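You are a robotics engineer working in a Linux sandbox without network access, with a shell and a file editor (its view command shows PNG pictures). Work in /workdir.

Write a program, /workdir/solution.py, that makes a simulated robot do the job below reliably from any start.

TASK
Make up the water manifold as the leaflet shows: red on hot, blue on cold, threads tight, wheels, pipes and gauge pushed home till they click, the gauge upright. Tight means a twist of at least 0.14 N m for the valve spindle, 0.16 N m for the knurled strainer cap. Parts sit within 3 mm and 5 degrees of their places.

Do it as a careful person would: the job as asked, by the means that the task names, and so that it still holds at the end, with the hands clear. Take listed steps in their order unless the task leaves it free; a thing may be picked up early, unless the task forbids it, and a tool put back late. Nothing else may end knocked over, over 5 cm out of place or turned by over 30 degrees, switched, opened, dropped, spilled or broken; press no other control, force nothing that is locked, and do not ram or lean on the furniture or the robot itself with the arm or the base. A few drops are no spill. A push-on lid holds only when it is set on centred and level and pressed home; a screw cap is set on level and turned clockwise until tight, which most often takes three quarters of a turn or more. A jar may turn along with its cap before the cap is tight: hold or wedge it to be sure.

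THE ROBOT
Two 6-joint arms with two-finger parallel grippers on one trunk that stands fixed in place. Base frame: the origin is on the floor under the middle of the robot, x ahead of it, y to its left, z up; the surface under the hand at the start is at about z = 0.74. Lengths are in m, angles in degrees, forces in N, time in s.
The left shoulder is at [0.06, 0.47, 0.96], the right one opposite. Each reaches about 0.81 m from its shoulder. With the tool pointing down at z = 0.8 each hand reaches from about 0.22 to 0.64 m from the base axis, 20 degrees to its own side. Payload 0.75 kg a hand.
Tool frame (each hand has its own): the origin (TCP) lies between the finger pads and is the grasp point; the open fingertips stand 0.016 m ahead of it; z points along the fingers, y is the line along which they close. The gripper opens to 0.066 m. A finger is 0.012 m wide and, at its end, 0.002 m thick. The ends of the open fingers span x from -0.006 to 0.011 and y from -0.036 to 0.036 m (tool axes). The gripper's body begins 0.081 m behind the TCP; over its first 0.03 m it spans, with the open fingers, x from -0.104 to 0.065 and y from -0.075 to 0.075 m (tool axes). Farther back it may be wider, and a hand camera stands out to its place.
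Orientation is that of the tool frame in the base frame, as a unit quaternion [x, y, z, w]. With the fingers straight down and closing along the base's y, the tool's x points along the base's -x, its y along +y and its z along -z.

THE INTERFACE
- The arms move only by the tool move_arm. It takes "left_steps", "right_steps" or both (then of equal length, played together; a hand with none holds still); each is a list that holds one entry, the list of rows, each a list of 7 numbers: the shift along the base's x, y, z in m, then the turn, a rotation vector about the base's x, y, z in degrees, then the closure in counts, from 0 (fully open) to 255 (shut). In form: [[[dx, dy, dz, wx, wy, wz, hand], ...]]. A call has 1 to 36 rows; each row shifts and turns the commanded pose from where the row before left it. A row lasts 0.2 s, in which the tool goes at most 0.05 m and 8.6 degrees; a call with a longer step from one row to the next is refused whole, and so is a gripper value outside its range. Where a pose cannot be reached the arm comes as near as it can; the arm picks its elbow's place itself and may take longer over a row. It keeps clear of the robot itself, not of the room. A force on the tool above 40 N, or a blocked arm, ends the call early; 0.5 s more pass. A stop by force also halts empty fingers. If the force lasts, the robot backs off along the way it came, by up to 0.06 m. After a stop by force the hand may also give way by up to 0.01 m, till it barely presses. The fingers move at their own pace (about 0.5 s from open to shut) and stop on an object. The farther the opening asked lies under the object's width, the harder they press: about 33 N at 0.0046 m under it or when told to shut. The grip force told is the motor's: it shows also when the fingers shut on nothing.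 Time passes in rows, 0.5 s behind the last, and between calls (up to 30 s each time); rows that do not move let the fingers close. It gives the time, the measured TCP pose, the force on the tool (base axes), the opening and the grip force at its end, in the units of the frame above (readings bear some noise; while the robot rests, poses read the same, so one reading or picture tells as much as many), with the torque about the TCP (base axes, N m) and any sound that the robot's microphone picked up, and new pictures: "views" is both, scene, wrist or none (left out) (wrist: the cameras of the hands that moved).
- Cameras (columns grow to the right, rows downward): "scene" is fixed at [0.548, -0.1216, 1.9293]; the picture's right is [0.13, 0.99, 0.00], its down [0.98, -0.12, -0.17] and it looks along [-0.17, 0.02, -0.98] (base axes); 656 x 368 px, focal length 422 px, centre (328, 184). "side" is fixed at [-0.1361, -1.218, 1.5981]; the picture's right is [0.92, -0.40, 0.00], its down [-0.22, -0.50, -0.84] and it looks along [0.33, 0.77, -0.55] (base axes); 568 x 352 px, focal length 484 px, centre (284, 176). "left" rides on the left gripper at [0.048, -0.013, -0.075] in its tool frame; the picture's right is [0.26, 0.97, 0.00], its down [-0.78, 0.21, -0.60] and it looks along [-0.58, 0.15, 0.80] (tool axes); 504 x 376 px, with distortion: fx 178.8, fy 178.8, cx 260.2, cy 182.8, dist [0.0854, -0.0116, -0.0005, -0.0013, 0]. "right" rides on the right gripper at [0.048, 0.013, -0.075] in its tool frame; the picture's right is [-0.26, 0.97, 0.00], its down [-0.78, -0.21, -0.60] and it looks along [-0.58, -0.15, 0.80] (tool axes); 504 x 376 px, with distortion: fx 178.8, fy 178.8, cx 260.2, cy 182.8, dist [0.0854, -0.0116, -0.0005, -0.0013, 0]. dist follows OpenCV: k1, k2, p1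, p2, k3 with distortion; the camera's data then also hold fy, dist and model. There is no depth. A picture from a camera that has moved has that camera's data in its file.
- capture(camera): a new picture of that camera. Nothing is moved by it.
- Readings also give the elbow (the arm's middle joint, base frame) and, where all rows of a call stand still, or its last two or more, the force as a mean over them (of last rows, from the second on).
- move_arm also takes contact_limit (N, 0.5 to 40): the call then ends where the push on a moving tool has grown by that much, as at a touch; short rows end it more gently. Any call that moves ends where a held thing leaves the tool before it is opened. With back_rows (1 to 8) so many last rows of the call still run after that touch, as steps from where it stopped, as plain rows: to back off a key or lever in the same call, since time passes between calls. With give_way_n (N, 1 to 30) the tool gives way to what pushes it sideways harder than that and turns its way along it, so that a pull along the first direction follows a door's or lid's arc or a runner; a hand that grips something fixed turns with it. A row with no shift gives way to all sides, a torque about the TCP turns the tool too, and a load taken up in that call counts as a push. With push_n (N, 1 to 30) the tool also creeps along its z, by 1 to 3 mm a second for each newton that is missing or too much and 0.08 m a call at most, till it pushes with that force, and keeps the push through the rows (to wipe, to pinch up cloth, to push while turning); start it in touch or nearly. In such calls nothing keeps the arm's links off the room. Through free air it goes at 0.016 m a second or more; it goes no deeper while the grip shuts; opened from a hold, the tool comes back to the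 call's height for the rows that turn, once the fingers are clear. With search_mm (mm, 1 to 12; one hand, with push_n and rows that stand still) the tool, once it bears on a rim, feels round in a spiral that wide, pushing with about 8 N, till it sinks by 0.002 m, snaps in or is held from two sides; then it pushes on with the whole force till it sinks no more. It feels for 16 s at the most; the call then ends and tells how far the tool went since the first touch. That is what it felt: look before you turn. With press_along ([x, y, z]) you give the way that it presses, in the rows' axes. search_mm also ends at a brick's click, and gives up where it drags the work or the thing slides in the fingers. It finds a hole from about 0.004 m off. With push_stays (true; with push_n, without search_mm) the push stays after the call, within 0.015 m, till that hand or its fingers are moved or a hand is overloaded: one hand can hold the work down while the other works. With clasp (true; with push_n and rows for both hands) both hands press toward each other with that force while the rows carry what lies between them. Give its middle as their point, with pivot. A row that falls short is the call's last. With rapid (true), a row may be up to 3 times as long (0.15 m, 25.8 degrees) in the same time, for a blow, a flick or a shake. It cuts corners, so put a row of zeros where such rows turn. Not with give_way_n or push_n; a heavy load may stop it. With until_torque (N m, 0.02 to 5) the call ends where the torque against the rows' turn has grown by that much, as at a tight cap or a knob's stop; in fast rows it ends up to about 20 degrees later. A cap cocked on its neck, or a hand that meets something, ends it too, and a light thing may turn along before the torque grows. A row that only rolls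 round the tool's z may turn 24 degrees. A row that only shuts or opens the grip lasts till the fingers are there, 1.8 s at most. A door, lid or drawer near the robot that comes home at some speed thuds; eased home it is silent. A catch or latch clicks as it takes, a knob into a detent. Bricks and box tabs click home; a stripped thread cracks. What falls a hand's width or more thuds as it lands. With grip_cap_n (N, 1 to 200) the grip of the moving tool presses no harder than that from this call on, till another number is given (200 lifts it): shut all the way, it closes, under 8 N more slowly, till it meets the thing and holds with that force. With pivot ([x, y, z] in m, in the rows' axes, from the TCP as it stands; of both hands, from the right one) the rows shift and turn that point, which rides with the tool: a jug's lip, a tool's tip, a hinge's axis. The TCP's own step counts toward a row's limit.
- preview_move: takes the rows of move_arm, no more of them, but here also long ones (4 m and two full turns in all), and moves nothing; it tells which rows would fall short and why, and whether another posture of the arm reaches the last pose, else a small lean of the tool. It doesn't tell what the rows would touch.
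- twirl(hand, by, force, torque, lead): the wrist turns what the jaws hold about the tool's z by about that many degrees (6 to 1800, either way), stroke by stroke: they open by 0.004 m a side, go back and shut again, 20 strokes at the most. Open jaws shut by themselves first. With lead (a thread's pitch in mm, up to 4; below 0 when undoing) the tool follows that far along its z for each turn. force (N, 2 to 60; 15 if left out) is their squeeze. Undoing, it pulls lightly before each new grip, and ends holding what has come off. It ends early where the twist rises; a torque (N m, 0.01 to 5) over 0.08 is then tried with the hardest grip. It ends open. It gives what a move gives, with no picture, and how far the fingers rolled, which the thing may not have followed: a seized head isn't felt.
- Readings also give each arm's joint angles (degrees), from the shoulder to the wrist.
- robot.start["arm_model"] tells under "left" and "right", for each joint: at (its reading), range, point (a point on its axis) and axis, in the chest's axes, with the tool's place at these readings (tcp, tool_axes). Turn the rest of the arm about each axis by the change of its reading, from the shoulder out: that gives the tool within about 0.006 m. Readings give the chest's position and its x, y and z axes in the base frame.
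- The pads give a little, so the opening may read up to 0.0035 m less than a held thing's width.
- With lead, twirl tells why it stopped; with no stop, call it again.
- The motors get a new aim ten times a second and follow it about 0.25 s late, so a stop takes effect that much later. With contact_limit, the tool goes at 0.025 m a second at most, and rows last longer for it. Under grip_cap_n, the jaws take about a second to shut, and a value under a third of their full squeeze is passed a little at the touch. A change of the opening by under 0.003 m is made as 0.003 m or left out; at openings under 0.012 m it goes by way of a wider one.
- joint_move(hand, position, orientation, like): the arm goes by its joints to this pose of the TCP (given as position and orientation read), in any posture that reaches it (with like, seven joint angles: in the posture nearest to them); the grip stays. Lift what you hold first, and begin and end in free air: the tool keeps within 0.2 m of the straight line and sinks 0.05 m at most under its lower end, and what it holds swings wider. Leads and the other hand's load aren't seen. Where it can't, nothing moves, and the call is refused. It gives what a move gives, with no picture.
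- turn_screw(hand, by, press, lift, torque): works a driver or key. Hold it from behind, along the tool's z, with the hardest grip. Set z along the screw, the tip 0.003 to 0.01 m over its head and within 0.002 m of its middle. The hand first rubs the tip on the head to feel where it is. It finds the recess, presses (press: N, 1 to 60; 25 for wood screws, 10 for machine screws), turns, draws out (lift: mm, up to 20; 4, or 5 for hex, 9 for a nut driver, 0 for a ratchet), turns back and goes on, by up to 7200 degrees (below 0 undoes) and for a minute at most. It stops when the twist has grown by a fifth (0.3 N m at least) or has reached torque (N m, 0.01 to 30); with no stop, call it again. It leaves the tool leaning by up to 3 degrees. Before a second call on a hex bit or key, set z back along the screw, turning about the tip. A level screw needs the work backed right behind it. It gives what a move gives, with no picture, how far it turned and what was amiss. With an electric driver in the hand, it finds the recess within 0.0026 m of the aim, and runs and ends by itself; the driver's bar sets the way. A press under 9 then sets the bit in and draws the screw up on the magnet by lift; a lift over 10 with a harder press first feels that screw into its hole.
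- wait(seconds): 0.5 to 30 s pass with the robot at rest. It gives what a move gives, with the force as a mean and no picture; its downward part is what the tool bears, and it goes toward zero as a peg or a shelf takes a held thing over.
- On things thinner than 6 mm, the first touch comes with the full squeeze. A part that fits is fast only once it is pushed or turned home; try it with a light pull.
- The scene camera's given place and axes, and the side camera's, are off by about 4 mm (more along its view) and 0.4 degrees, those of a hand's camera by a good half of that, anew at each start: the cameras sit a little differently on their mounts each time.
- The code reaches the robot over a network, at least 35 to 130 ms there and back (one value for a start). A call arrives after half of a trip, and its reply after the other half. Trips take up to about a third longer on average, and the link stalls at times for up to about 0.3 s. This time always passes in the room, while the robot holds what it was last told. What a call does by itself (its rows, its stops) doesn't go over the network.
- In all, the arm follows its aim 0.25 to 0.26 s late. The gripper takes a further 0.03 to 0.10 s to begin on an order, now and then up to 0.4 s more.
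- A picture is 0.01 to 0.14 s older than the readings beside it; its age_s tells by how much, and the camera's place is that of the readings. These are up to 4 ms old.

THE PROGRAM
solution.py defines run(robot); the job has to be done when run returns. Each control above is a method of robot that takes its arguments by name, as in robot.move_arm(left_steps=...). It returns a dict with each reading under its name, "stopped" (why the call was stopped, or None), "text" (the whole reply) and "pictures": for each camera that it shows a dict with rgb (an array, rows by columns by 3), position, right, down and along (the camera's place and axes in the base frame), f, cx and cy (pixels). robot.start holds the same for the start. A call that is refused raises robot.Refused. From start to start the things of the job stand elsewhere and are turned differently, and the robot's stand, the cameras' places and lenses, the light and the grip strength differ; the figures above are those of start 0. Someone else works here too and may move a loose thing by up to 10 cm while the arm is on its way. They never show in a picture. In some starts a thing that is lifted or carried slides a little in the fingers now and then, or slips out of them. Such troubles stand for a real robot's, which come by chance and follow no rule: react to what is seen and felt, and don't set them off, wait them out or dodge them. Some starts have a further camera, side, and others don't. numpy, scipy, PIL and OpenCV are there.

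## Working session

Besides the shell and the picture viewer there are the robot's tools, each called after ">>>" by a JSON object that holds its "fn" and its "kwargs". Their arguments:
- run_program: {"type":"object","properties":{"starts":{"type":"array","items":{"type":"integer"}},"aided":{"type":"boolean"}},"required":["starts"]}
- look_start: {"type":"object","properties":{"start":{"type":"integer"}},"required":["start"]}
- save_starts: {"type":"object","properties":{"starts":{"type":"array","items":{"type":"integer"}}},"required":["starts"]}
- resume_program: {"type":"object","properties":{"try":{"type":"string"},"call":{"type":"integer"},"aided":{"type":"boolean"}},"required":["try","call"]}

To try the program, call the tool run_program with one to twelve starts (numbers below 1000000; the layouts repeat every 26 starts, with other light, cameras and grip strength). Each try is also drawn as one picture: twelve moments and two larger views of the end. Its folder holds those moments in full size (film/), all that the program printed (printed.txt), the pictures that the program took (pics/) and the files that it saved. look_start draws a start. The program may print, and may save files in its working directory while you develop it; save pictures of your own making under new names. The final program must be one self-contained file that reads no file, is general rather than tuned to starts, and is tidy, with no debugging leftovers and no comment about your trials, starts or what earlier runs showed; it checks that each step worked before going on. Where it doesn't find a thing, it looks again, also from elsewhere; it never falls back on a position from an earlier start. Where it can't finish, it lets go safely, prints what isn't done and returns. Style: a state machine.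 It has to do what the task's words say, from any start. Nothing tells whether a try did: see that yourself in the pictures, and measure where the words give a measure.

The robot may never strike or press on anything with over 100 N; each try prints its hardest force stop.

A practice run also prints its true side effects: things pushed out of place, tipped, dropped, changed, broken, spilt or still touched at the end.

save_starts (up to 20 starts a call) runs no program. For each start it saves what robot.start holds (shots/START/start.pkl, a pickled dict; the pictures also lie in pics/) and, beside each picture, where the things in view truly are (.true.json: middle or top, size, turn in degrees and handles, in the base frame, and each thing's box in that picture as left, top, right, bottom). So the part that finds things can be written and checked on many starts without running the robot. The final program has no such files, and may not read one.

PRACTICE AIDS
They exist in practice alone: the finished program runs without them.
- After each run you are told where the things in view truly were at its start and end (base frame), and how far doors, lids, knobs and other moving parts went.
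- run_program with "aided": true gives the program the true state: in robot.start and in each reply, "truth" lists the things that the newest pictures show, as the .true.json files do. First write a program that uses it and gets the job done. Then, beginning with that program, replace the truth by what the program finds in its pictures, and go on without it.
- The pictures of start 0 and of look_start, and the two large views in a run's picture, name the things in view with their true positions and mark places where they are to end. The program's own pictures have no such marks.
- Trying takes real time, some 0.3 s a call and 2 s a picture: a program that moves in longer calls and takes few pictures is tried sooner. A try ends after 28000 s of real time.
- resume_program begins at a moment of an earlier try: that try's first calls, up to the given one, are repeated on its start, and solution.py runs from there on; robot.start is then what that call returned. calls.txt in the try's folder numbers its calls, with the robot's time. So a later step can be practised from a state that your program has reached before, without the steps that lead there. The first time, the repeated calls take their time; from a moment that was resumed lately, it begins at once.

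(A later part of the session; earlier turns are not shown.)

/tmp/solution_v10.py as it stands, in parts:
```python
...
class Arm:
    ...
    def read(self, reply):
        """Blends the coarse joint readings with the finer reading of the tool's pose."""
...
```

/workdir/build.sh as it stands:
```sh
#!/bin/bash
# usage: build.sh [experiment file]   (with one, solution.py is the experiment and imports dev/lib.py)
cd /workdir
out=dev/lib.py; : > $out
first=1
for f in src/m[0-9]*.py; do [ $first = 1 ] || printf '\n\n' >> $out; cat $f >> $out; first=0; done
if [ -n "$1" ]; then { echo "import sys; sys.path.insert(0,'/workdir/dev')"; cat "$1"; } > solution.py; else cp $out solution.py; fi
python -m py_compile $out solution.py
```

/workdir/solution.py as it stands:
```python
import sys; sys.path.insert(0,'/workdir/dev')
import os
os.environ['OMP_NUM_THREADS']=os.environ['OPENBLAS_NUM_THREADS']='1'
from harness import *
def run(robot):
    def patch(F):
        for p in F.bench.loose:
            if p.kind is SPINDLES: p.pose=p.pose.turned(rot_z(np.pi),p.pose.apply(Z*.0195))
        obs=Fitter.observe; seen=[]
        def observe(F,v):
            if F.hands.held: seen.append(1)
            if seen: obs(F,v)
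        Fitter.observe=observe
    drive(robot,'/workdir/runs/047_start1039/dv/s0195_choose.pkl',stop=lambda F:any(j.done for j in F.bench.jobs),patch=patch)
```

>>> {"fn": "resume_program", "kwargs": {"try": "047_start1039", "call": 195}}

```text
start 1039: the program ran to its end; ended at 645 s after 200 calls; force stops 0; side effects: none; picture: runs/051_start1039/film.png
truly, at the start (base frame, m): mesh strainer middle [0.421, -0.401, 0.787], turned -109.0 degrees; valve spindle middle [0.309, -0.368, 0.752], turned -165.0 degrees; red handwheel middle [0.586, 0.316, 0.751], turned -124.0 degrees; red pipe tail middle [0.387, 0.287, 0.754], turned -90.0 degrees; valve spindle middle [0.438, -0.101, 0.752], turned -138.0 degrees; red handwheel middle [0.579, 0.471, 0.751], turned 169.0 degrees; red pipe tail middle [0.387, 0.381, 0.754], turned -90.0 degrees; valve spindle middle [0.636, -0.128, 0.752], turned 120.0 degrees; blue handwheel middle [0.427, 0.122, 0.751], turned -16.0 degrees; blue pipe tail middle [0.387, 0.237, 0.754], turned -90.0 degrees; valve spindle middle [0.475, -0.185, 0.752], turned 115.0 degrees; blue handwheel middle [0.516, 0.259, 0.751], turned -105.0 degrees; blue pipe tail middle [0.387, 0.335, 0.754], turned -90.0 degrees; knurled strainer cap middle [0.488, -0.418, 0.773], turned -79.0 degrees; pressure gauge middle [0.644, -0.054, 0.763], turned -9.0 degrees
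truly, at the end (base frame, m): mesh strainer middle [0.421, -0.401, 0.787], turned -109.0 degrees; valve spindle middle [0.309, -0.368, 0.752], turned -165.0 degrees; red handwheel middle [0.586, 0.316, 0.751], turned -124.0 degrees; red pipe tail middle [0.387, 0.287, 0.754], turned -90.0 degrees; valve spindle middle [0.565, 0.01, 0.828], turned 76.0 degrees; red handwheel middle [0.579, 0.471, 0.751], turned 169.0 degrees; red pipe tail middle [0.387, 0.381, 0.754], turned -90.0 degrees; valve spindle middle [0.638, -0.21, 0.752], turned 105.0 degrees; blue handwheel middle [0.427, 0.122, 0.751], turned -16.0 degrees; blue pipe tail middle [0.356, -0.164, 0.75], turned -152.0 degrees; valve spindle middle [0.475, -0.185, 0.752], turned 115.0 degrees; blue handwheel middle [0.516, 0.259, 0.751], turned -105.0 degrees; blue pipe tail middle [0.387, 0.335, 0.754], turned -90.0 degrees; knurled strainer cap middle [0.488, -0.418, 0.773], turned -79.0 degrees; pressure gauge middle [0.411, 0.003, 0.758], turned -13.0 degrees; leaflet middle [0.811, 0.018, 0.873], turned -95.0 degrees
pick: the spindle lies the other way round in the fingers
close_in: the spindle is not where it was
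close_in: the spindle is not where it was
```

```bash
cd /workdir; grep -c thud runs/051_start1039/log.txt; ./build.sh; wc -l solution.py; awk 'length>120' solution.py | wc -l; python -c "import ast;ast.parse(open('solution.py').read())"; grep -c "harness\|open(" solution.py; cp solution.py /tmp/solution_v11.py; rm -rf /tmp/src_v11; cp -r src /tmp/src_v11; diff /tmp/solution_v10.py solution.py
```

```text
0
2510 solution.py
0
0
1860a1861
> END_FOR_END = Pose(Z * 39 * MM, rot_y(np.pi))
1960a1962,1973
>     def abandon(self):
>         """Lets go of what may still be held, from just above whatever lies below it."""
>         arm, drops = self.arm, np.arange(0, 0.7, 3 * MM)
>         try:
>             if self.held and not self.held.gone:
>                 skin = arm.tool.apply(np.vstack([hand_points(arm.opening)[0], self.load]))
>                 free = self.bench.terrain().clearance(skin - drops[:, None, None] * Z).min(1) > 3 * MM
>                 if free[:2].all():
>                     arm.go(arm.tool.shifted(-Z * drops[free.argmin() - 1]))
>         finally:
>             self.release()
> 
1966a1980,1981
>         if held.kind is SPINDLES:
>             self.check_ends(view, fit.score)
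1974a1990,1997
>     def check_ends(self, view, score):
>         """From afar a spindle's ends may be mistaken for each other; in the fingers they show plainly."""
>         held = self.held
>         fit = find_held(view, SPINDLES, held.pose @ END_FOR_END, self.bench.assembly())
>         if fit.score > max(score + 0.13, 0.55):
>             held.place = held.gripped = self.arm.tool.inv() @ fit.pose
>             raise Trouble('the spindle lies the other way round in the fingers')
> 
2475c2498
<             hands.release()
---
>             hands.abandon()
2482c2505
<             self.hands.release()
---
>             self.hands.abandon()
```

>>> {"fn": "run_program", "kwargs": {"starts": [1048,1049,1050,1051,1052,1053,1054,1055,1056,1057,1058,1059]}}

```text
start 1048: the program ran to its end; ended at 1712 s after 1200 calls; force stops 1, the hardest at 40 N; side effects: none; picture: runs/052_start1048/film.png
truly, at the start (base frame, m): mesh strainer middle [0.329, -0.311, 0.787], turned -124.0 degrees; valve spindle middle [0.331, -0.444, 0.752], turned 6.0 degrees; red handwheel middle [0.271, 0.212, 0.751], turned 128.0 degrees; red pipe tail middle [0.337, 0.387, 0.754], turned -90.0 degrees; valve spindle middle [0.307, -0.006, 0.752], turned -69.0 degrees; red handwheel middle [0.567, 0.4, 0.751], turned 13.0 degrees; red pipe tail middle [0.337, 0.481, 0.754], turned -90.0 degrees; valve spindle middle [0.296, -0.379, 0.752], turned 76.0 degrees; blue handwheel middle [0.486, 0.391, 0.751], turned 19.0 degrees; blue pipe tail middle [0.337, 0.337, 0.754], turned -90.0 degrees; valve spindle middle [0.421, -0.041, 0.752], turned -108.0 degrees; blue handwheel middle [0.614, 0.461, 0.751], turned -178.0 degrees; blue pipe tail middle [0.337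, 0.435, 0.754], turned -90.0 degrees; knurled strainer cap middle [0.43, -0.291, 0.773], turned -118.0 degrees; pressure gauge middle [0.5, -0.15, 0.763], turned 23.0 degrees
truly, at the end (base frame, m): mesh strainer middle [0.515, -0.09, 0.817], turned 43.0 degrees; valve spindle middle [0.515, 0.045, 0.828], turned 107.0 degrees; red handwheel middle [0.515, 0.19, 0.849], turned -14.0 degrees; red pipe tail middle [0.434, 0.19, 0.785], turned -90.0 degrees; valve spindle middle [0.515, 0.19, 0.828], turned 32.0 degrees; red handwheel middle [0.515, 0.255, 0.849], turned 75.0 degrees; red pipe tail middle [0.434, 0.255, 0.785], turned -90.0 degrees; valve spindle middle [0.515, 0.255, 0.828], turned -16.0 degrees; blue handwheel middle [0.515, 0.11, 0.849], turned 105.0 degrees; blue pipe tail middle [0.434, 0.045, 0.785], turned -90.0 degrees; blue handwheel middle [0.515, 0.045, 0.849], turned 61.0 degrees; blue pipe tail middle [0.434, 0.11, 0.785], turned -90.0 degrees; knurled strainer cap middle [0.515, -0.09, 0.843], turned -74.0 degrees; pressure gauge middle [0.515, -0.022, 0.827], turned -90.0 degrees
spindle 4: done
spindle 3: done
spindle 2: done
spindle 1: done
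blue wheel 4: done
blue wheel 3: done
red wheel 2: done
red wheel 1: done
strainer: done
screw: the right arm stopped in row 4 (right hand): the force on the tool passed its limit at 40 N (the readings are from after the stop); the commanded pose is now the measured one
strainer cap: done
gauge: done
blue pipe 4: done
blue pipe 3: done
red pipe 2: done
red pipe 1: done
The manifold is made up.

start 1049: the program ran to its end; ended at 1630 s after 1173 calls; force stops 1, the hardest at 40 N; side effects: none; picture: runs/052_start1049/film.png
truly, at the start (base frame, m): mesh strainer middle [0.363, -0.31, 0.787], turned -110.0 degrees; valve spindle middle [0.631, -0.143, 0.752], turned 109.0 degrees; red handwheel middle [0.601, 0.514, 0.751], turned 83.0 degrees; red pipe tail middle [0.337, 0.387, 0.754], turned -90.0 degrees; valve spindle middle [0.294, -0.069, 0.752], turned 109.0 degrees; red handwheel middle [0.446, 0.389, 0.751], turned -86.0 degrees; red pipe tail middle [0.337, 0.481, 0.754], turned -90.0 degrees; valve spindle middle [0.382, -0.099, 0.752], turned -163.0 degrees; blue handwheel middle [0.356, 0.133, 0.751], turned 11.0 degrees; blue pipe tail middle [0.337, 0.337, 0.754], turned -90.0 degrees; valve spindle middle [0.498, -0.415, 0.752], turned -17.0 degrees; blue handwheel middle [0.434, 0.247, 0.751], turned 110.0 degrees; blue pipe tail middle [0.337, 0.435, 0.754], turned -90.0 degrees; knurled strainer cap middle [0.438, -0.311, 0.773], turned -82.0 degrees; pressure gauge middle [0.38, -0.002, 0.763], turned 132.0 degrees
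truly, at the end (base frame, m): mesh strainer middle [0.515, -0.09, 0.817], turned -135.0 degrees; valve spindle middle [0.515, 0.255, 0.828], turned 31.0 degrees; red handwheel middle [0.515, 0.19, 0.849], turned 14.0 degrees; red pipe tail middle [0.434, 0.19, 0.785], turned -90.0 degrees; valve spindle middle [0.515, 0.19, 0.828], turned 10.0 degrees; red handwheel middle [0.515, 0.255, 0.849], turned -60.0 degrees; red pipe tail middle [0.434, 0.255, 0.785], turned -90.0 degrees; valve spindle middle [0.515, 0.11, 0.828], turned 89.0 degrees; blue handwheel middle [0.515, 0.11, 0.849], turned 75.0 degrees; blue pipe tail middle [0.434, 0.045, 0.785], turned -90.0 degrees; valve spindle middle [0.515, 0.045, 0.828], turned 107.0 degrees; blue handwheel middle [0.515, 0.045, 0.849], turned 15.0 degrees; blue pipe tail middle [0.434, 0.11, 0.785], turned -90.0 degrees; knurled strainer cap middle [0.515, -0.09, 0.843], turned 64.0 degrees; pressure gauge middle [0.515, -0.022, 0.827], turned -89.0 degrees
spindle 4: done
spindle 3: done
close_in: the spindle is not where it was
spindle 2: done
spindle 1: done
blue wheel 4: done
blue wheel 3: done
red wheel 2: done
red wheel 1: done
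strainer: done
screw: the right arm stopped in row 4 (right hand): the force on the tool passed its limit at 40 N (the readings are from after the stop); the commanded pose is now the measured one
strainer cap: done
gauge: done
blue pipe 4: done
blue pipe 3: done
red pipe 2: done
red pipe 1: done
The manifold is made up.

start 1050: the program ran to its end; ended at 2021 s after 1454 calls; force stops 0; side effects: none; picture: runs/052_start1050/film.png
truly, at the start (base frame, m): mesh strainer middle [0.427, -0.478, 0.787], turned -112.0 degrees; valve spindle middle [0.601, -0.153, 0.755], turned 179.0 degrees; red handwheel middle [0.665, 0.078, 0.751], turned -146.0 degrees; red pipe tail middle [0.387, 0.187, 0.754], turned -90.0 degrees; valve spindle middle [0.389, -0.319, 0.752], turned 141.0 degrees; red handwheel middle [0.531, 0.202, 0.751], turned 134.0 degrees; red pipe tail middle [0.387, 0.281, 0.754], turned -90.0 degrees; valve spindle middle [0.623, -0.36, 0.752], turned -168.0 degrees; blue handwheel middle [0.504, 0.299, 0.751], turned 19.0 degrees; blue pipe tail middle [0.387, 0.137, 0.754], turned -90.0 degrees; valve spindle middle [0.47, -0.267, 0.752], turned -135.0 degrees; blue handwheel middle [0.453, 0.432, 0.751], turned 97.0 degrees; blue pipe tail middle [0.387, 0.235, 0.754], turned -90.0 degrees; knurled strainer cap middle [0.481, -0.48, 0.773], turned -87.0 degrees; pressure gauge middle [0.476, -0.066, 0.763], turned -6.0 degrees
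truly, at the end (base frame, m): mesh strainer middle [0.564, -0.29, 0.817], turned -144.0 degrees; valve spindle middle [0.565, -0.155, 0.828], turned -163.0 degrees; red handwheel middle [0.565, -0.01, 0.849], turned -46.0 degrees; red pipe tail middle [0.484, -0.01, 0.785], turned -90.0 degrees; valve spindle middle [0.565, 0.055, 0.828], turned 175.0 degrees; red handwheel middle [0.565, 0.055, 0.849], turned 59.0 degrees; red pipe tail middle [0.484, 0.055, 0.785], turned -90.0 degrees; valve spindle middle [0.565, -0.09, 0.828], turned 136.0 degrees; blue handwheel middle [0.565, -0.09, 0.849], turned 45.0 degrees; blue pipe tail middle [0.484, -0.09, 0.785], turned -90.0 degrees; valve spindle middle [0.565, -0.01, 0.828], turned 94.0 degrees; blue handwheel middle [0.565, -0.155, 0.849], turned 105.0 degrees; blue pipe tail middle [0.484, -0.155, 0.785], turned -90.0 degrees; knurled strainer cap middle [0.565, -0.29, 0.843], turned -147.0 degrees; pressure gauge middle [0.565, -0.222, 0.827], turned -90.0 degrees; folded orange t-shirt middle [0.495, 0.688, 0.769], turned -89.0 degrees
spindle 2: done
insert: the right arm stopped (right hand): the held thing left the tool; the commanded pose is now the measured one
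spindle 1: done
lay: the right arm stopped (right hand): the held thing left the tool; the commanded pose is now the measured one
spindle 3: done
spindle 4: done
red wheel 2: done
red wheel 1: done
blue wheel 3: done
blue wheel 4: done
strainer: done
screw: the right arm fell short
strainer cap: done
gauge: done
red pipe 2: done
red pipe 1: done
blue pipe 3: done
blue pipe 4: done
The manifold is made up.

start 1051: the program ran to its end; ended at 1754 s after 1210 calls; force stops 0; side effects: none; picture: runs/052_start1051/film.png
truly, at the start (base frame, m): mesh strainer middle [0.421, -0.354, 0.787], turned -79.0 degrees; valve spindle middle [0.3, -0.213, 0.752], turned -51.0 degrees; red handwheel middle [0.333, 0.219, 0.751], turned -28.0 degrees; red pipe tail middle [0.387, 0.337, 0.754], turned -90.0 degrees; valve spindle middle [0.436, -0.085, 0.752], turned -97.0 degrees; red handwheel middle [0.538, 0.416, 0.751], turned 7.0 degrees; red pipe tail middle [0.387, 0.431, 0.754], turned -90.0 degrees; valve spindle middle [0.396, -0.023, 0.752], turned -73.0 degrees; blue handwheel middle [0.42, 0.075, 0.751], turned 144.0 degrees; blue pipe tail middle [0.387, 0.287, 0.754], turned -90.0 degrees; valve spindle middle [0.52, -0.466, 0.752], turned 104.0 degrees; blue handwheel middle [0.638, 0.497, 0.751], turned 85.0 degrees; blue pipe tail middle [0.387, 0.385, 0.754], turned -90.0 degrees; knurled strainer cap middle [0.489, -0.356, 0.773], turned -93.0 degrees; pressure gauge middle [0.559, -0.227, 0.763], turned -108.0 degrees
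truly, at the end (base frame, m): mesh strainer middle [0.566, -0.14, 0.817], turned 180.0 degrees; valve spindle middle [0.565, 0.06, 0.828], turned 92.0 degrees; red handwheel middle [0.565, 0.14, 0.849], turned -134.0 degrees; red pipe tail middle [0.484, 0.14, 0.785], turned -90.0 degrees; valve spindle middle [0.565, 0.205, 0.828], turned 14.0 degrees; red handwheel middle [0.565, 0.205, 0.849], turned -34.0 degrees; red pipe tail middle [0.484, 0.205, 0.785], turned -90.0 degrees; valve spindle middle [0.565, 0.14, 0.828], turned -30.0 degrees; blue handwheel middle [0.565, -0.005, 0.849], turned 107.0 degrees; blue pipe tail middle [0.484, -0.005, 0.785], turned -90.0 degrees; valve spindle middle [0.565, -0.005, 0.828], turned 104.0 degrees; blue handwheel middle [0.565, 0.06, 0.849], turned 74.0 degrees; blue pipe tail middle [0.484, 0.06, 0.785], turned -90.0 degrees; knurled strainer cap middle [0.565, -0.14, 0.843], turned -17.0 degrees; pressure gauge middle [0.565, -0.072, 0.827], turned -90.0 degrees
pick: the right arm stopped in row 3 (right hand): the held thing left the tool; the commanded pose is now the measured one
recover: the right arm stopped in row 1 (right hand): the held thing left the tool; the commanded pose is now the measured one
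spindle 4: done
spindle 3: done
close_in: the spindle is not where it was
spindle 2: done
insert: the spindle 1 has tipped in the fingers
spindle 1: done
blue wheel 4: done
blue wheel 3: done
red wheel 2: done
red wheel 1: done
strainer: done
strainer cap: done
gauge: done
blue pipe 4: done
blue pipe 3: done
red pipe 2: done
red pipe 1: done
The manifold is made up.

start 1052: the program ran to its end; ended at 1641 s after 1186 calls; force stops 0; side effects: none; picture: runs/052_start1052/film.png
truly, at the start (base frame, m): mesh strainer middle [0.396, -0.489, 0.787], turned -59.0 degrees; valve spindle middle [0.461, -0.144, 0.752], turned -139.0 degrees; red handwheel middle [0.605, 0.224, 0.751], turned -124.0 degrees; red pipe tail middle [0.387, 0.187, 0.754], turned -90.0 degrees; valve spindle middle [0.388, -0.25, 0.752], turned -21.0 degrees; red handwheel middle [0.557, 0.146, 0.751], turned -67.0 degrees; red pipe tail middle [0.387, 0.281, 0.754], turned -90.0 degrees; valve spindle middle [0.389, -0.625, 0.752], turned -172.0 degrees; blue handwheel middle [0.444, -0.059, 0.751], turned 25.0 degrees; blue pipe tail middle [0.387, 0.137, 0.754], turned -90.0 degrees; valve spindle middle [0.355, -0.314, 0.752], turned -89.0 degrees; blue handwheel middle [0.703, 0.214, 0.751], turned -177.0 degrees; blue pipe tail middle [0.387, 0.235, 0.754], turned -90.0 degrees; knurled strainer cap middle [0.474, -0.499, 0.773], turned -71.0 degrees; pressure gauge middle [0.629, -0.401, 0.763], turned -15.0 degrees
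truly, at the end (base frame, m): mesh strainer middle [0.565, -0.29, 0.817], turned 128.0 degrees; red handwheel middle [0.565, -0.01, 0.849], turned -106.0 degrees; red pipe tail middle [0.484, -0.01, 0.785], turned -90.0 degrees; red handwheel middle [0.565, 0.055, 0.849], turned -16.0 degrees; red pipe tail middle [0.484, 0.055, 0.785], turned -90.0 degrees; valve spindle middle [0.565, -0.155, 0.828], turned 90.0 degrees; blue handwheel middle [0.565, -0.09, 0.849], turned 120.0 degrees; blue pipe tail middle [0.484, -0.09, 0.785], turned -90.0 degrees; valve spindle middle [0.565, -0.09, 0.828], turned 75.0 degrees; blue handwheel middle [0.565, -0.155, 0.849], turned 75.0 degrees; blue pipe tail middle [0.484, -0.155, 0.785], turned -90.0 degrees; knurled strainer cap middle [0.565, -0.29, 0.843], turned 147.0 degrees; pressure gauge middle [0.565, -0.222, 0.827], turned -90.0 degrees; folded orange t-shirt middle [0.495, 0.688, 0.769], turned -89.0 degrees; folded orange t-shirt middle [0.491, 0.678, 0.749], turned -91.0 degrees
spindle 2: done
insert: the spindle 1 has tipped in the fingers
spindle 1: done
spindle 3: done
spindle 4: done
red wheel 2: done
red wheel 1: done
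blue wheel 3: done
blue wheel 4: done
strainer: done
strainer cap: done
gauge: done
red pipe 2: done
red pipe 1: done
blue pipe 3: done
blue pipe 4: done
The manifold is made up.

start 1053: the program ran to its end; ended at 1780 s after 1287 calls; force stops 0; side effects: none; picture: runs/052_start1053/film.png
truly, at the start (base frame, m): mesh strainer middle [0.398, -0.413, 0.787], turned -75.0 degrees; valve spindle middle [0.482, 0.017, 0.752], turned 125.0 degrees; red handwheel middle [0.305, 0.084, 0.751], turned 84.0 degrees; red pipe tail middle [0.387, 0.287, 0.754], turned -90.0 degrees; valve spindle middle [0.415, -0.008, 0.752], turned 158.0 degrees; red handwheel middle [0.483, 0.179, 0.751], turned -68.0 degrees; red pipe tail middle [0.387, 0.381, 0.754], turned -90.0 degrees; valve spindle middle [0.288, -0.358, 0.752], turned -14.0 degrees; blue handwheel middle [0.509, 0.273, 0.751], turned 105.0 degrees; blue pipe tail middle [0.387, 0.237, 0.754], turned -90.0 degrees; valve spindle middle [0.473, -0.121, 0.752], turned 25.0 degrees; blue handwheel middle [0.433, 0.101, 0.751], turned 172.0 degrees; blue pipe tail middle [0.387, 0.335, 0.754], turned -90.0 degrees; knurled strainer cap middle [0.467, -0.419, 0.773], turned -73.0 degrees; pressure gauge middle [0.382, -0.108, 0.763], turned -134.0 degrees
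truly, at the end (base frame, m): mesh strainer middle [0.564, -0.191, 0.817], turned 4.0 degrees; valve spindle middle [0.565, 0.155, 0.828], turned 4.0 degrees; red handwheel middle [0.565, 0.09, 0.849], turned -166.0 degrees; red pipe tail middle [0.484, 0.09, 0.785], turned -90.0 degrees; valve spindle middle [0.565, 0.01, 0.828], turned 74.0 degrees; red handwheel middle [0.565, 0.155, 0.849], turned -102.0 degrees; red pipe tail middle [0.484, 0.155, 0.785], turned -90.0 degrees; valve spindle middle [0.565, 0.09, 0.828], turned 61.0 degrees; blue handwheel middle [0.565, -0.055, 0.849], turned 120.0 degrees; blue pipe tail middle [0.484, 0.01, 0.785], turned -90.0 degrees; valve spindle middle [0.565, -0.055, 0.828], turned 110.0 degrees; blue handwheel middle [0.565, 0.01, 0.849], turned 105.0 degrees; blue pipe tail middle [0.484, -0.055, 0.785], turned -90.0 degrees; knurled strainer cap middle [0.565, -0.19, 0.843], turned -47.0 degrees; pressure gauge middle [0.565, -0.122, 0.827], turned -90.0 degrees
spindle 3: done
spindle 4: done
spindle 2: done
spindle 1: done
blue wheel 3: done
blue wheel 4: done
red wheel 2: done
red wheel 1: done
strainer: done
strainer cap: done
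gauge: done
blue pipe 3: done
blue pipe 4: done
red pipe 2: done
red pipe 1: done
The manifold is made up.

start 1054: the program ran to its end; ended at 1790 s after 1302 calls; force stops 0; side effects: none; picture: runs/052_start1054/film.png
truly, at the start (base frame, m): mesh strainer middle [0.425, -0.459, 0.787], turned -91.0 degrees; valve spindle middle [0.627, -0.349, 0.752], turned 54.0 degrees; red handwheel middle [0.316, 0.112, 0.751], turned -168.0 degrees; red pipe tail middle [0.387, 0.237, 0.754], turned -90.0 degrees; valve spindle middle [0.434, -0.154, 0.752], turned -141.0 degrees; red handwheel middle [0.439, 0.102, 0.751], turned -123.0 degrees; red pipe tail middle [0.387, 0.331, 0.754], turned -90.0 degrees; valve spindle middle [0.315, -0.414, 0.752], turned -156.0 degrees; blue handwheel middle [0.693, 0.173, 0.751], turned -20.0 degrees; blue pipe tail middle [0.387, 0.187, 0.754], turned -90.0 degrees; valve spindle middle [0.456, -0.245, 0.752], turned 163.0 degrees; blue handwheel middle [0.424, -0.029, 0.751], turned -6.0 degrees; blue pipe tail middle [0.387, 0.285, 0.754], turned -90.0 degrees; knurled strainer cap middle [0.487, -0.458, 0.773], turned -110.0 degrees; pressure gauge middle [0.373, -0.581, 0.763], turned -99.0 degrees
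truly, at the end (base frame, m): mesh strainer middle [0.564, -0.24, 0.817], turned -164.0 degrees; valve spindle middle [0.565, 0.04, 0.828], turned -17.0 degrees; red handwheel middle [0.565, 0.105, 0.849], turned -106.0 degrees; red pipe tail middle [0.484, 0.04, 0.785], turned -90.0 degrees; valve spindle middle [0.565, -0.04, 0.828], turned 75.0 degrees; red handwheel middle [0.565, 0.04, 0.849], turned 149.0 degrees; red pipe tail middle [0.484, 0.105, 0.785], turned -90.0 degrees; valve spindle middle [0.565, 0.105, 0.828], turned -15.0 degrees; blue handwheel middle [0.565, -0.105, 0.849], turned -161.0 degrees; blue pipe tail middle [0.484, -0.04, 0.785], turned -90.0 degrees; valve spindle middle [0.565, -0.105, 0.828], turned 95.0 degrees; blue handwheel middle [0.565, -0.04, 0.849], turned 46.0 degrees; blue pipe tail middle [0.484, -0.105, 0.785], turned -90.0 degrees; knurled strainer cap middle [0.565, -0.24, 0.843], turned 100.0 degrees; pressure gauge middle [0.565, -0.172, 0.827], turned -89.0 degrees; folded orange t-shirt middle [0.495, 0.738, 0.769], turned -89.0 degrees
spindle 3: done
insert: the left arm stopped (left hand): the held thing left the tool; the commanded pose is now the measured one
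spindle 2: done
spindle 4: done
spindle 1: done
blue wheel 3: done
red wheel 2: done
blue wheel 4: done
red wheel 1: done
strainer: done
strainer cap: done
gauge: done
blue pipe 3: done
red pipe 2: done
blue pipe 4: done
red pipe 1: done
The manifold is made up.

start 1055: the program ran to its end; ended at 3972 s after 2549 calls; force stops 0; side effects: none; picture: runs/052_start1055/film.png
truly, at the start (base frame, m): mesh strainer middle [0.342, -0.458, 0.787], turned -98.0 degrees; valve spindle middle [0.282, -0.548, 0.752], turned -113.0 degrees; red handwheel middle [0.616, 0.031, 0.751], turned -115.0 degrees; red pipe tail middle [0.337, 0.237, 0.754], turned -90.0 degrees; valve spindle middle [0.591, -0.358, 0.752], turned -78.0 degrees; red handwheel middle [0.61, 0.245, 0.751], turned -7.0 degrees; red pipe tail middle [0.337, 0.331, 0.754], turned -90.0 degrees; valve spindle middle [0.393, -0.118, 0.752], turned 77.0 degrees; blue handwheel middle [0.461, 0.215, 0.751], turned 168.0 degrees; blue pipe tail middle [0.337, 0.187, 0.754], turned -90.0 degrees; valve spindle middle [0.291, -0.162, 0.752], turned 139.0 degrees; blue handwheel middle [0.302, 0.419, 0.751], turned 171.0 degrees; blue pipe tail middle [0.337, 0.285, 0.754], turned -90.0 degrees; knurled strainer cap middle [0.425, -0.451, 0.773], turned -98.0 degrees; pressure gauge middle [0.29, -0.268, 0.763], turned 111.0 degrees; leaflet middle [0.761, 0.002, 0.873], turned -88.0 degrees
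truly, at the end (base frame, m): mesh strainer middle [0.516, -0.24, 0.817], turned 173.0 degrees; valve spindle middle [0.515, -0.105, 0.828], turned 85.0 degrees; red handwheel middle [0.515, 0.105, 0.849], turned -118.0 degrees; red pipe tail middle [0.434, 0.105, 0.785], turned -90.0 degrees; valve spindle middle [0.515, 0.105, 0.828], turned 118.0 degrees; red handwheel middle [0.515, 0.04, 0.849], turned -30.0 degrees; red pipe tail middle [0.434, 0.04, 0.785], turned -90.0 degrees; valve spindle middle [0.515, 0.04, 0.828], turned 112.0 degrees; blue handwheel middle [0.515, -0.04, 0.849], turned -120.0 degrees; blue pipe tail middle [0.434, -0.105, 0.785], turned -90.0 degrees; valve spindle middle [0.515, -0.04, 0.828], turned 123.0 degrees; blue handwheel middle [0.515, -0.105, 0.849], turned -164.0 degrees; blue pipe tail middle [0.434, -0.04, 0.785], turned -90.0 degrees; knurled strainer cap middle [0.515, -0.24, 0.843], turned 142.0 degrees; pressure gauge middle [0.515, -0.172, 0.827], turned 20.0 degrees; folded orange t-shirt middle [0.445, 0.738, 0.769], turned -89.0 degrees
choose: no spindle can be taken
scout: no free way for the left arm
spindle 3: done
spindle 1: done
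choose: no spindle can be taken
spindle 2: done
close_in: the spindle is not where it was
choose: no spindle can be taken
close_in: the spindle is not where it was
spindle 4: done
red wheel 2: done
blue wheel 3: done
red wheel 1: done
blue wheel 4: done
strainer: done
strainer cap: done
inspect: the gauge is not in its seat
choose: no gauge can be taken
pick: the fingers did not close on the gauge as they should
choose: no gauge can be taken
choose: no gauge can be taken
choose: no gauge can be taken
red pipe 2: done
blue pipe 3: done
red pipe 1: done
choose: no blue pipe can be taken
choose: no blue pipe can be taken
blue pipe 4: done
Not done: gauge

start 1056: the program ran to its end; ended at 1740 s after 1214 calls; force stops 0; side effects: none; picture: runs/052_start1056/film.png
truly, at the start (base frame, m): mesh strainer middle [0.333, -0.404, 0.787], turned -86.0 degrees; valve spindle middle [0.375, 0.073, 0.752], turned -132.0 degrees; red handwheel middle [0.62, 0.169, 0.751], turned -116.0 degrees; red pipe tail middle [0.337, 0.287, 0.754], turned -90.0 degrees; valve spindle middle [0.433, -0.208, 0.752], turned -76.0 degrees; red handwheel middle [0.585, 0.031, 0.751], turned 18.0 degrees; red pipe tail middle [0.337, 0.381, 0.754], turned -90.0 degrees; valve spindle middle [0.555, -0.53, 0.752], turned 112.0 degrees; blue handwheel middle [0.502, 0.264, 0.751], turned 74.0 degrees; blue pipe tail middle [0.337, 0.237, 0.754], turned -90.0 degrees; valve spindle middle [0.396, 0.005, 0.752], turned 175.0 degrees; blue handwheel middle [0.43, 0.44, 0.751], turned -18.0 degrees; blue pipe tail middle [0.337, 0.335, 0.754], turned -90.0 degrees; knurled strainer cap middle [0.438, -0.356, 0.773], turned -74.0 degrees; pressure gauge middle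 [0.408, -0.123, 0.763], turned -109.0 degrees
truly, at the end (base frame, m): valve spindle middle [0.515, 0.01, 0.828], turned 73.0 degrees; red handwheel middle [0.515, 0.155, 0.849], turned 164.0 degrees; red pipe tail middle [0.434, 0.09, 0.785], turned -90.0 degrees; valve spindle middle [0.515, 0.09, 0.828], turned 125.0 degrees; red handwheel middle [0.515, 0.09, 0.849], turned -31.0 degrees; red pipe tail middle [0.434, 0.155, 0.785], turned -90.0 degrees; valve spindle middle [0.515, 0.155, 0.828], turned -29.0 degrees; blue handwheel middle [0.515, 0.01, 0.849], turned 90.0 degrees; blue pipe tail middle [0.434, 0.01, 0.785], turned -90.0 degrees; valve spindle middle [0.515, -0.055, 0.828], turned 75.0 degrees; blue handwheel middle [0.515, -0.055, 0.849], turned 45.0 degrees; blue pipe tail middle [0.434, -0.055, 0.785], turned -90.0 degrees; knurled strainer cap middle [0.515, -0.19, 0.843], turned 67.0 degrees; pressure gauge middle [0.515, -0.122, 0.827], turned -89.0 degrees; folded orange t-shirt middle [0.445, 0.788, 0.769], turned -89.0 degrees; folded orange t-shirt middle [0.441, 0.778, 0.749], turned -91.0 degrees
spindle 3: done
spindle 4: done
spindle 2: done
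spindle 1: done
blue wheel 3: done
blue wheel 4: done
red wheel 2: done
red wheel 1: done
strainer: done
strainer cap: done
gauge: done
blue pipe 3: done
blue pipe 4: done
red pipe 2: done
red pipe 1: done
The manifold is made up.

start 1057: the program ran to its end; ended at 1504 s after 1150 calls; force stops 0; side effects: none; picture: runs/052_start1057/film.png
truly, at the start (base frame, m): mesh strainer middle [0.422, -0.352, 0.787], turned -112.0 degrees; valve spindle middle [0.348, 0.113, 0.752], turned -22.0 degrees; red handwheel middle [0.492, 0.376, 0.751], turned 124.0 degrees; red pipe tail middle [0.387, 0.337, 0.754], turned -90.0 degrees; valve spindle middle [0.273, -0.068, 0.752], turned -106.0 degrees; red handwheel middle [0.442, 0.178, 0.751], turned 44.0 degrees; red pipe tail middle [0.387, 0.431, 0.754], turned -90.0 degrees; valve spindle middle [0.458, -0.441, 0.752], turned 40.0 degrees; blue handwheel middle [0.295, 0.317, 0.751], turned 33.0 degrees; blue pipe tail middle [0.387, 0.287, 0.754], turned -90.0 degrees; valve spindle middle [0.619, -0.291, 0.752], turned 82.0 degrees; blue handwheel middle [0.569, 0.479, 0.751], turned 150.0 degrees; blue pipe tail middle [0.387, 0.385, 0.754], turned -90.0 degrees; knurled strainer cap middle [0.498, -0.296, 0.773], turned -89.0 degrees; pressure gauge middle [0.424, -0.005, 0.763], turned -34.0 degrees
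truly, at the end (base frame, m): mesh strainer middle [0.565, -0.14, 0.817], turned -159.0 degrees; valve spindle middle [0.565, 0.06, 0.828], turned 93.0 degrees; red handwheel middle [0.565, 0.205, 0.849], turned -164.0 degrees; red pipe tail middle [0.484, 0.205, 0.785], turned -90.0 degrees; valve spindle middle [0.565, 0.205, 0.828], turned 30.0 degrees; red handwheel middle [0.565, 0.14, 0.849], turned -15.0 degrees; red pipe tail middle [0.484, 0.14, 0.785], turned -90.0 degrees; blue handwheel middle [0.565, 0.06, 0.849], turned 122.0 degrees; blue pipe tail middle [0.484, 0.06, 0.785], turned -90.0 degrees; valve spindle middle [0.565, 0.14, 0.828], turned 20.0 degrees; blue handwheel middle [0.565, -0.005, 0.849], turned -150.0 degrees; blue pipe tail middle [0.484, -0.005, 0.785], turned -90.0 degrees; knurled strainer cap middle [0.565, -0.14, 0.843], turned -143.0 degrees; pressure gauge middle [0.565, -0.072, 0.827], turned -90.0 degrees
spindle 4: done
spindle 3: done
close_in: the spindle is not where it was
close_in: the spindle is not where it was
spindle 2: done
spindle 1: done
blue wheel 4: done
blue wheel 3: done
red wheel 2: done
red wheel 1: done
strainer: done
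strainer cap: done
gauge: done
blue pipe 4: done
blue pipe 3: done
red pipe 2: done
red pipe 1: done
The manifold is made up.

start 1058: the program ran to its end; ended at 2006 s after 1343 calls; force stops 0; side effects: none; picture: runs/052_start1058/film.png
truly, at the start (base frame, m): mesh strainer middle [0.402, -0.397, 0.787], turned -91.0 degrees; valve spindle middle [0.418, -0.171, 0.752], turned -172.0 degrees; red handwheel middle [0.375, 0.085, 0.751], turned 31.0 degrees; red pipe tail middle [0.387, 0.287, 0.754], turned -90.0 degrees; valve spindle middle [0.351, -0.219, 0.752], turned -66.0 degrees; red handwheel middle [0.49, 0.421, 0.751], turned -91.0 degrees; red pipe tail middle [0.387, 0.381, 0.754], turned -90.0 degrees; valve spindle middle [0.333, 0.007, 0.752], turned 14.0 degrees; blue handwheel middle [0.329, 0.161, 0.751], turned -22.0 degrees; blue pipe tail middle [0.387, 0.237, 0.754], turned -90.0 degrees; valve spindle middle [0.63, -0.113, 0.752], turned 25.0 degrees; blue handwheel middle [0.56, 0.312, 0.751], turned 139.0 degrees; blue pipe tail middle [0.387, 0.335, 0.754], turned -90.0 degrees; knurled strainer cap middle [0.489, -0.356, 0.773], turned -108.0 degrees; pressure gauge middle [0.426, -0.084, 0.763], turned 103.0 degrees
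truly, at the end (base frame, m): valve spindle middle [0.565, 0.01, 0.828], turned 103.0 degrees; red handwheel middle [0.565, 0.09, 0.849], turned -31.0 degrees; red pipe tail middle [0.484, 0.09, 0.785], turned -90.0 degrees; valve spindle middle [0.565, -0.055, 0.828], turned 92.0 degrees; red handwheel middle [0.565, 0.155, 0.849], turned 0.0 degrees; red pipe tail middle [0.484, 0.155, 0.785], turned -90.0 degrees; valve spindle middle [0.565, 0.09, 0.828], turned 15.0 degrees; blue handwheel middle [0.565, -0.055, 0.849], turned -59.0 degrees; blue pipe tail middle [0.484, 0.01, 0.785], turned -90.0 degrees; valve spindle middle [0.565, 0.155, 0.828], turned -45.0 degrees; blue handwheel middle [0.565, 0.01, 0.849], turned -164.0 degrees; blue pipe tail middle [0.484, -0.055, 0.785], turned -90.0 degrees; knurled strainer cap middle [0.565, -0.19, 0.843], turned -32.0 degrees; pressure gauge middle [0.565, -0.122, 0.827], turned -90.0 degrees
spindle 3: done
close_in: the spindle is not where it was
spindle 4: done
spindle 2: done
spindle 1: done
blue wheel 3: done
blue wheel 4: done
red wheel 2: done
red wheel 1: done
strainer: done
strainer cap: done
gauge: done
blue pipe 3: done
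blue pipe 4: done
red pipe 2: done
red pipe 1: done
The manifold is made up.

start 1059: the program ran to its end; ended at 1589 s after 1157 calls; force stops 0; side effects: none; picture: runs/052_start1059/film.png
truly, at the start (base frame, m): mesh strainer middle [0.447, -0.298, 0.787], turned -101.0 degrees; valve spindle middle [0.33, 0.07, 0.752], turned -174.0 degrees; red handwheel middle [0.352, 0.233, 0.751], turned 45.0 degrees; red pipe tail middle [0.337, 0.387, 0.754], turned -90.0 degrees; valve spindle middle [0.428, -0.01, 0.752], turned 145.0 degrees; red handwheel middle [0.697, 0.342, 0.751], turned 162.0 degrees; red pipe tail middle [0.337, 0.481, 0.754], turned -90.0 degrees; valve spindle middle [0.298, -0.007, 0.752], turned -47.0 degrees; blue handwheel middle [0.528, 0.384, 0.751], turned 65.0 degrees; blue pipe tail middle [0.337, 0.337, 0.754], turned -90.0 degrees; valve spindle middle [0.402, 0.094, 0.752], turned 28.0 degrees; blue handwheel middle [0.595, 0.354, 0.751], turned -39.0 degrees; blue pipe tail middle [0.337, 0.435, 0.754], turned -90.0 degrees; knurled strainer cap middle [0.385, -0.307, 0.773], turned -78.0 degrees; pressure gauge middle [0.578, 0.059, 0.763], turned 88.0 degrees
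truly, at the end (base frame, m): mesh strainer middle [0.514, -0.091, 0.817], turned -69.0 degrees; valve spindle middle [0.515, 0.045, 0.828], turned 106.0 degrees; red handwheel middle [0.515, 0.255, 0.849], turned 75.0 degrees; red pipe tail middle [0.434, 0.19, 0.785], turned -90.0 degrees; valve spindle middle [0.515, 0.255, 0.828], turned 11.0 degrees; red handwheel middle [0.515, 0.19, 0.849], turned 90.0 degrees; red pipe tail middle [0.434, 0.255, 0.785], turned -90.0 degrees; valve spindle middle [0.515, 0.11, 0.828], turned 92.0 degrees; blue handwheel middle [0.515, 0.045, 0.849], turned 74.0 degrees; blue pipe tail middle [0.434, 0.045, 0.785], turned -90.0 degrees; valve spindle middle [0.515, 0.19, 0.828], turned 18.0 degrees; blue handwheel middle [0.515, 0.11, 0.849], turned -45.0 degrees; blue pipe tail middle [0.434, 0.11, 0.785], turned -90.0 degrees; knurled strainer cap middle [0.515, -0.09, 0.843], turned 89.0 degrees; pressure gauge middle [0.515, -0.022, 0.827], turned -90.0 degrees
spindle 4: done
spindle 3: done
spindle 2: done
spindle 1: done
blue wheel 4: done
blue wheel 3: done
red wheel 2: done
red wheel 1: done
strainer: done
strainer cap: done
gauge: done
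blue pipe 4: done
blue pipe 3: done
red pipe 2: done
red pipe 1: done
The manifold is made up.
```

```bash
cd /workdir; cmp solution.py /tmp/solution_v11.py && echo v11; python - <<'E'
import glob,os
R='runs/052_start1055/pics/'
fs=sorted((int(os.path.basename(f).split('_')[0]),f) for f in glob.glob(R+'*.png'))
print(' '.join('%d%s'%(n,os.path.basename(f).split('_')[1][0]) for n,f in fs))
E
sed -n '/^def read_dial/,$p' src/m6_find.py
```

```text
v11
0l 0r 0s 0s 3s 5l 8l 12l 16l 19l 23l 27l 32r 36r 40r 43r 46r 52r 58r 64r 67r 69s 72l 76l 80r 83l 86l 88l 92r 94r 96r 101r 105l 108r 112r 116r 120r 124r 128l 131r 133r 137l 140r 145r 147r 151l 153l 156l 161l 164l 167l 171l 173l 176l 178l 181l 184l 188l 190l 193l 196l 199l 201l 203l 206l 209l 212l 215l 219r 221s 223r 227r 232r 236r 239r 241r 244r 248r 251r 253r 258r 262r 266l 270l 272l 275r 278r 282r 286r 290l 293l 297l 300l 304l 309l 312l 314l 317r 321l 324r 328r 331l 333l 337r 340l 343r 345r 349r 354l 356l 361l 363l 373l 378l 380l 385l 391l 400l 404l 412l 416l 428l 431l 433l 435l 439l 443l 447r 449r 453r 455r 458r 461r 464r 466r 470r 472s 474l 478l 482r 485r 489r 493r 497l 501r 504l 509s 511l 515l 519r 521r 524l 526l 528l 532l 535l 537l 539l 542l 544l 547l 549l 553l 556l 560l 563l 567l 569l 572l 576l 580l 585l 588l 591l 594l 596l 600l 603l 606l 609l 611l 614l 616l 618l 620l 623l 625l 629l 631l 634l 636l 640l 643l 647l 650l 653l 655l 657l 661l 664l 668l 672l 677r 682r 686r 690r 694r 698r 701r 705r 709r 712r 716r 720r 722r 729r 733r 735r 737r 744r 746r 753r 755r 762r 771r 881r 886r 888r 893r 898r 900r 902r 911r 916r 924l 1009l 1014r 1016r 1029r 1031r 1044r 1046r 1048r 1050s 1053l 1057l 1060r 1062r 1066r 1068r 1073r 1077r 1079r 1081r 1086r 1095l 1201l 1205r 1207s 1209l 1213r 1217r 1221r 1225r 1229r 1233r 1237r 1240r 1245r 1249r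 1253r 1257r 1261r 1265r 1268r 1271r 1273r 1275r 1278r 1283r 1287l 1291l 1294l 1298l 1302l 1305l 1308l 1310l 1312s 1314r 1317l 1321r 1323r 1330r 1334r 1348r 1351r 1355l 1358l 1363r 1365s 1367l 1370l 1373r 1375r 1386r 1390r 1392r 1394r 1401r 1407r 1414r 1494r 1499l 1501l 1510l 1513l 1515l 1517l 1523l 1533l 1537l 1539l 1544l 1548l 1550l 1552l 1556l 1566l 1570l 1572l 1577l 1581l 1583l 1585l 1592l 1594l 1601l 1603l 1610l 1612l 1620l 1626l 1629l 1631l 1636l 1638l 1650l 1656r 1658r 1667r 1670r 1672r 1674r 1680r 1690r 1693r 1695r 1700r 1703r 1705r 1707r 1715r 1722r 1726r 1728r 1733r 1736r 1738r 1740r 1745r 1751r 1816r 1819r 1821r 1823r 1830r 1833r 1835r 1837r 1843r 1852r 1854r 1856r 1858s 1860l 1864l 1867r 1871r 1874l 1876l 1878l 1882r 1886r 1889l 1891l 1893l 1896l 1898l 1900l 1903r 1907r 1911r 1915r 1918r 1921r 1925r 1929r 1933r 1937r 1940r 1944r 1948r 1952r 1955r 1958l 1961l 1964l 1967l 1969l 1972l 1974l 1976l 1979r 1982l 1986l 1989l 1992l 1995l 1998l 2001l 2004l 2007l 2011l 2013l 2015l 2017s 2019l 2021l 2024r 2027l 2030l 2032l 2035l 2038l 2041l 2044l 2048l 2052r 2055l 2057l 2059l 2061l 2064l 2067r 2071r 2075r 2079r 2083r 2087r 2091r 2095r 2098r 2103r 2108l 2112r 2116l 2118l 2121l 2124l 2127l 2130l 2132l 2134l 2144s 2147l 2149l 2151l 2154r 2157r 2160l 2162l 2164l 2166l 2168l 2171l 2174l 2178r 2182l 2185r 2189r 2192r 2195r 2198r 2202l 2205l 2208l 2210l 2213l 2216l 2219l 2221l 2224l 2228l 2232l 2237l 2242l 2244l 2248r 2252l 2256l 2259r 2262r 2266r 2270r 2273r 2275r 2279r 2282r 2284r 2288r 2290s 2292l 2295r 2298l 2301l 2304l 2307l 2309l 2311l 2314l 2316l 2321l 2323l 2333l 2337l 2339l 2344l 2349l 2357l 2360l 2362l 2365l 2375l 2378l 2381l 2383l 2385s 2387l 2390r 2393l 2396l 2398l 2400l 2404r 2407l 2409l 2411l 2414l 2417l 2421l 2424l 2427l 2430l 2434l 2437l 2440l 2442l 2444s 2446l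 2448l 2451r 2454l 2457l 2459l 2464l 2468l 2470l 2472l 2481l 2491l 2495r 2497r 2502r 2504r 2506r 2508r 2515r 2528r 2534l 2536l 2541l 2543l 2545l 2547l 2554l 2566l 2568s 2570r 2573l 2576l 2579s 2581r 2583r 2586l 2590r 2592r 2597r 2599r 2601r 2603r 2611r 2621r
def read_dial(view, pose):
    """The gauge's pose, spun about its axis till the print on its dial matches; None if that is not clear."""
    needle, marks = dial_marks()
    red, green, _ = cv2.split(np.log(cv2.GaussianBlur(view.image, (0, 0), 0.6) + 8))
    tries = lattice(np.arange(0, 360, 1.0), *[np.arange(-1.5, 1.6, 0.5)] * 2, [0])
    poses = pose @ Pose(tries[:, 1:] * MM, rot_z(tries[:, 0] * DEG))
    face = pose.apply(raised(np.vstack([polygon(24, r) for r in (6, 10, 14, 18)]), 45.1) * MM)
    if view.shows(face).mean() < 0.8:
        return None
    white = np.percentile(view.sample(view.project(face)[None], green), 70)
    ink, redness = np.clip(white - green, 0, 0.35), red - green
    scores = (view.sample(view.project(poses.apply(marks)), ink).mean(1)
              + 0.5 * view.sample(view.project(poses.apply(needle)), redness).mean(1))
    best = scores.argmax()
    rival = scores[np.abs(wrap(tries[:, 0] - tries[best, 0], 360)) > 15].max()
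    if scores[best] - rival < 0.2 * (scores[best] - np.median(scores)):
        return None
    return Pose(pose.p, poses.R[best])
```

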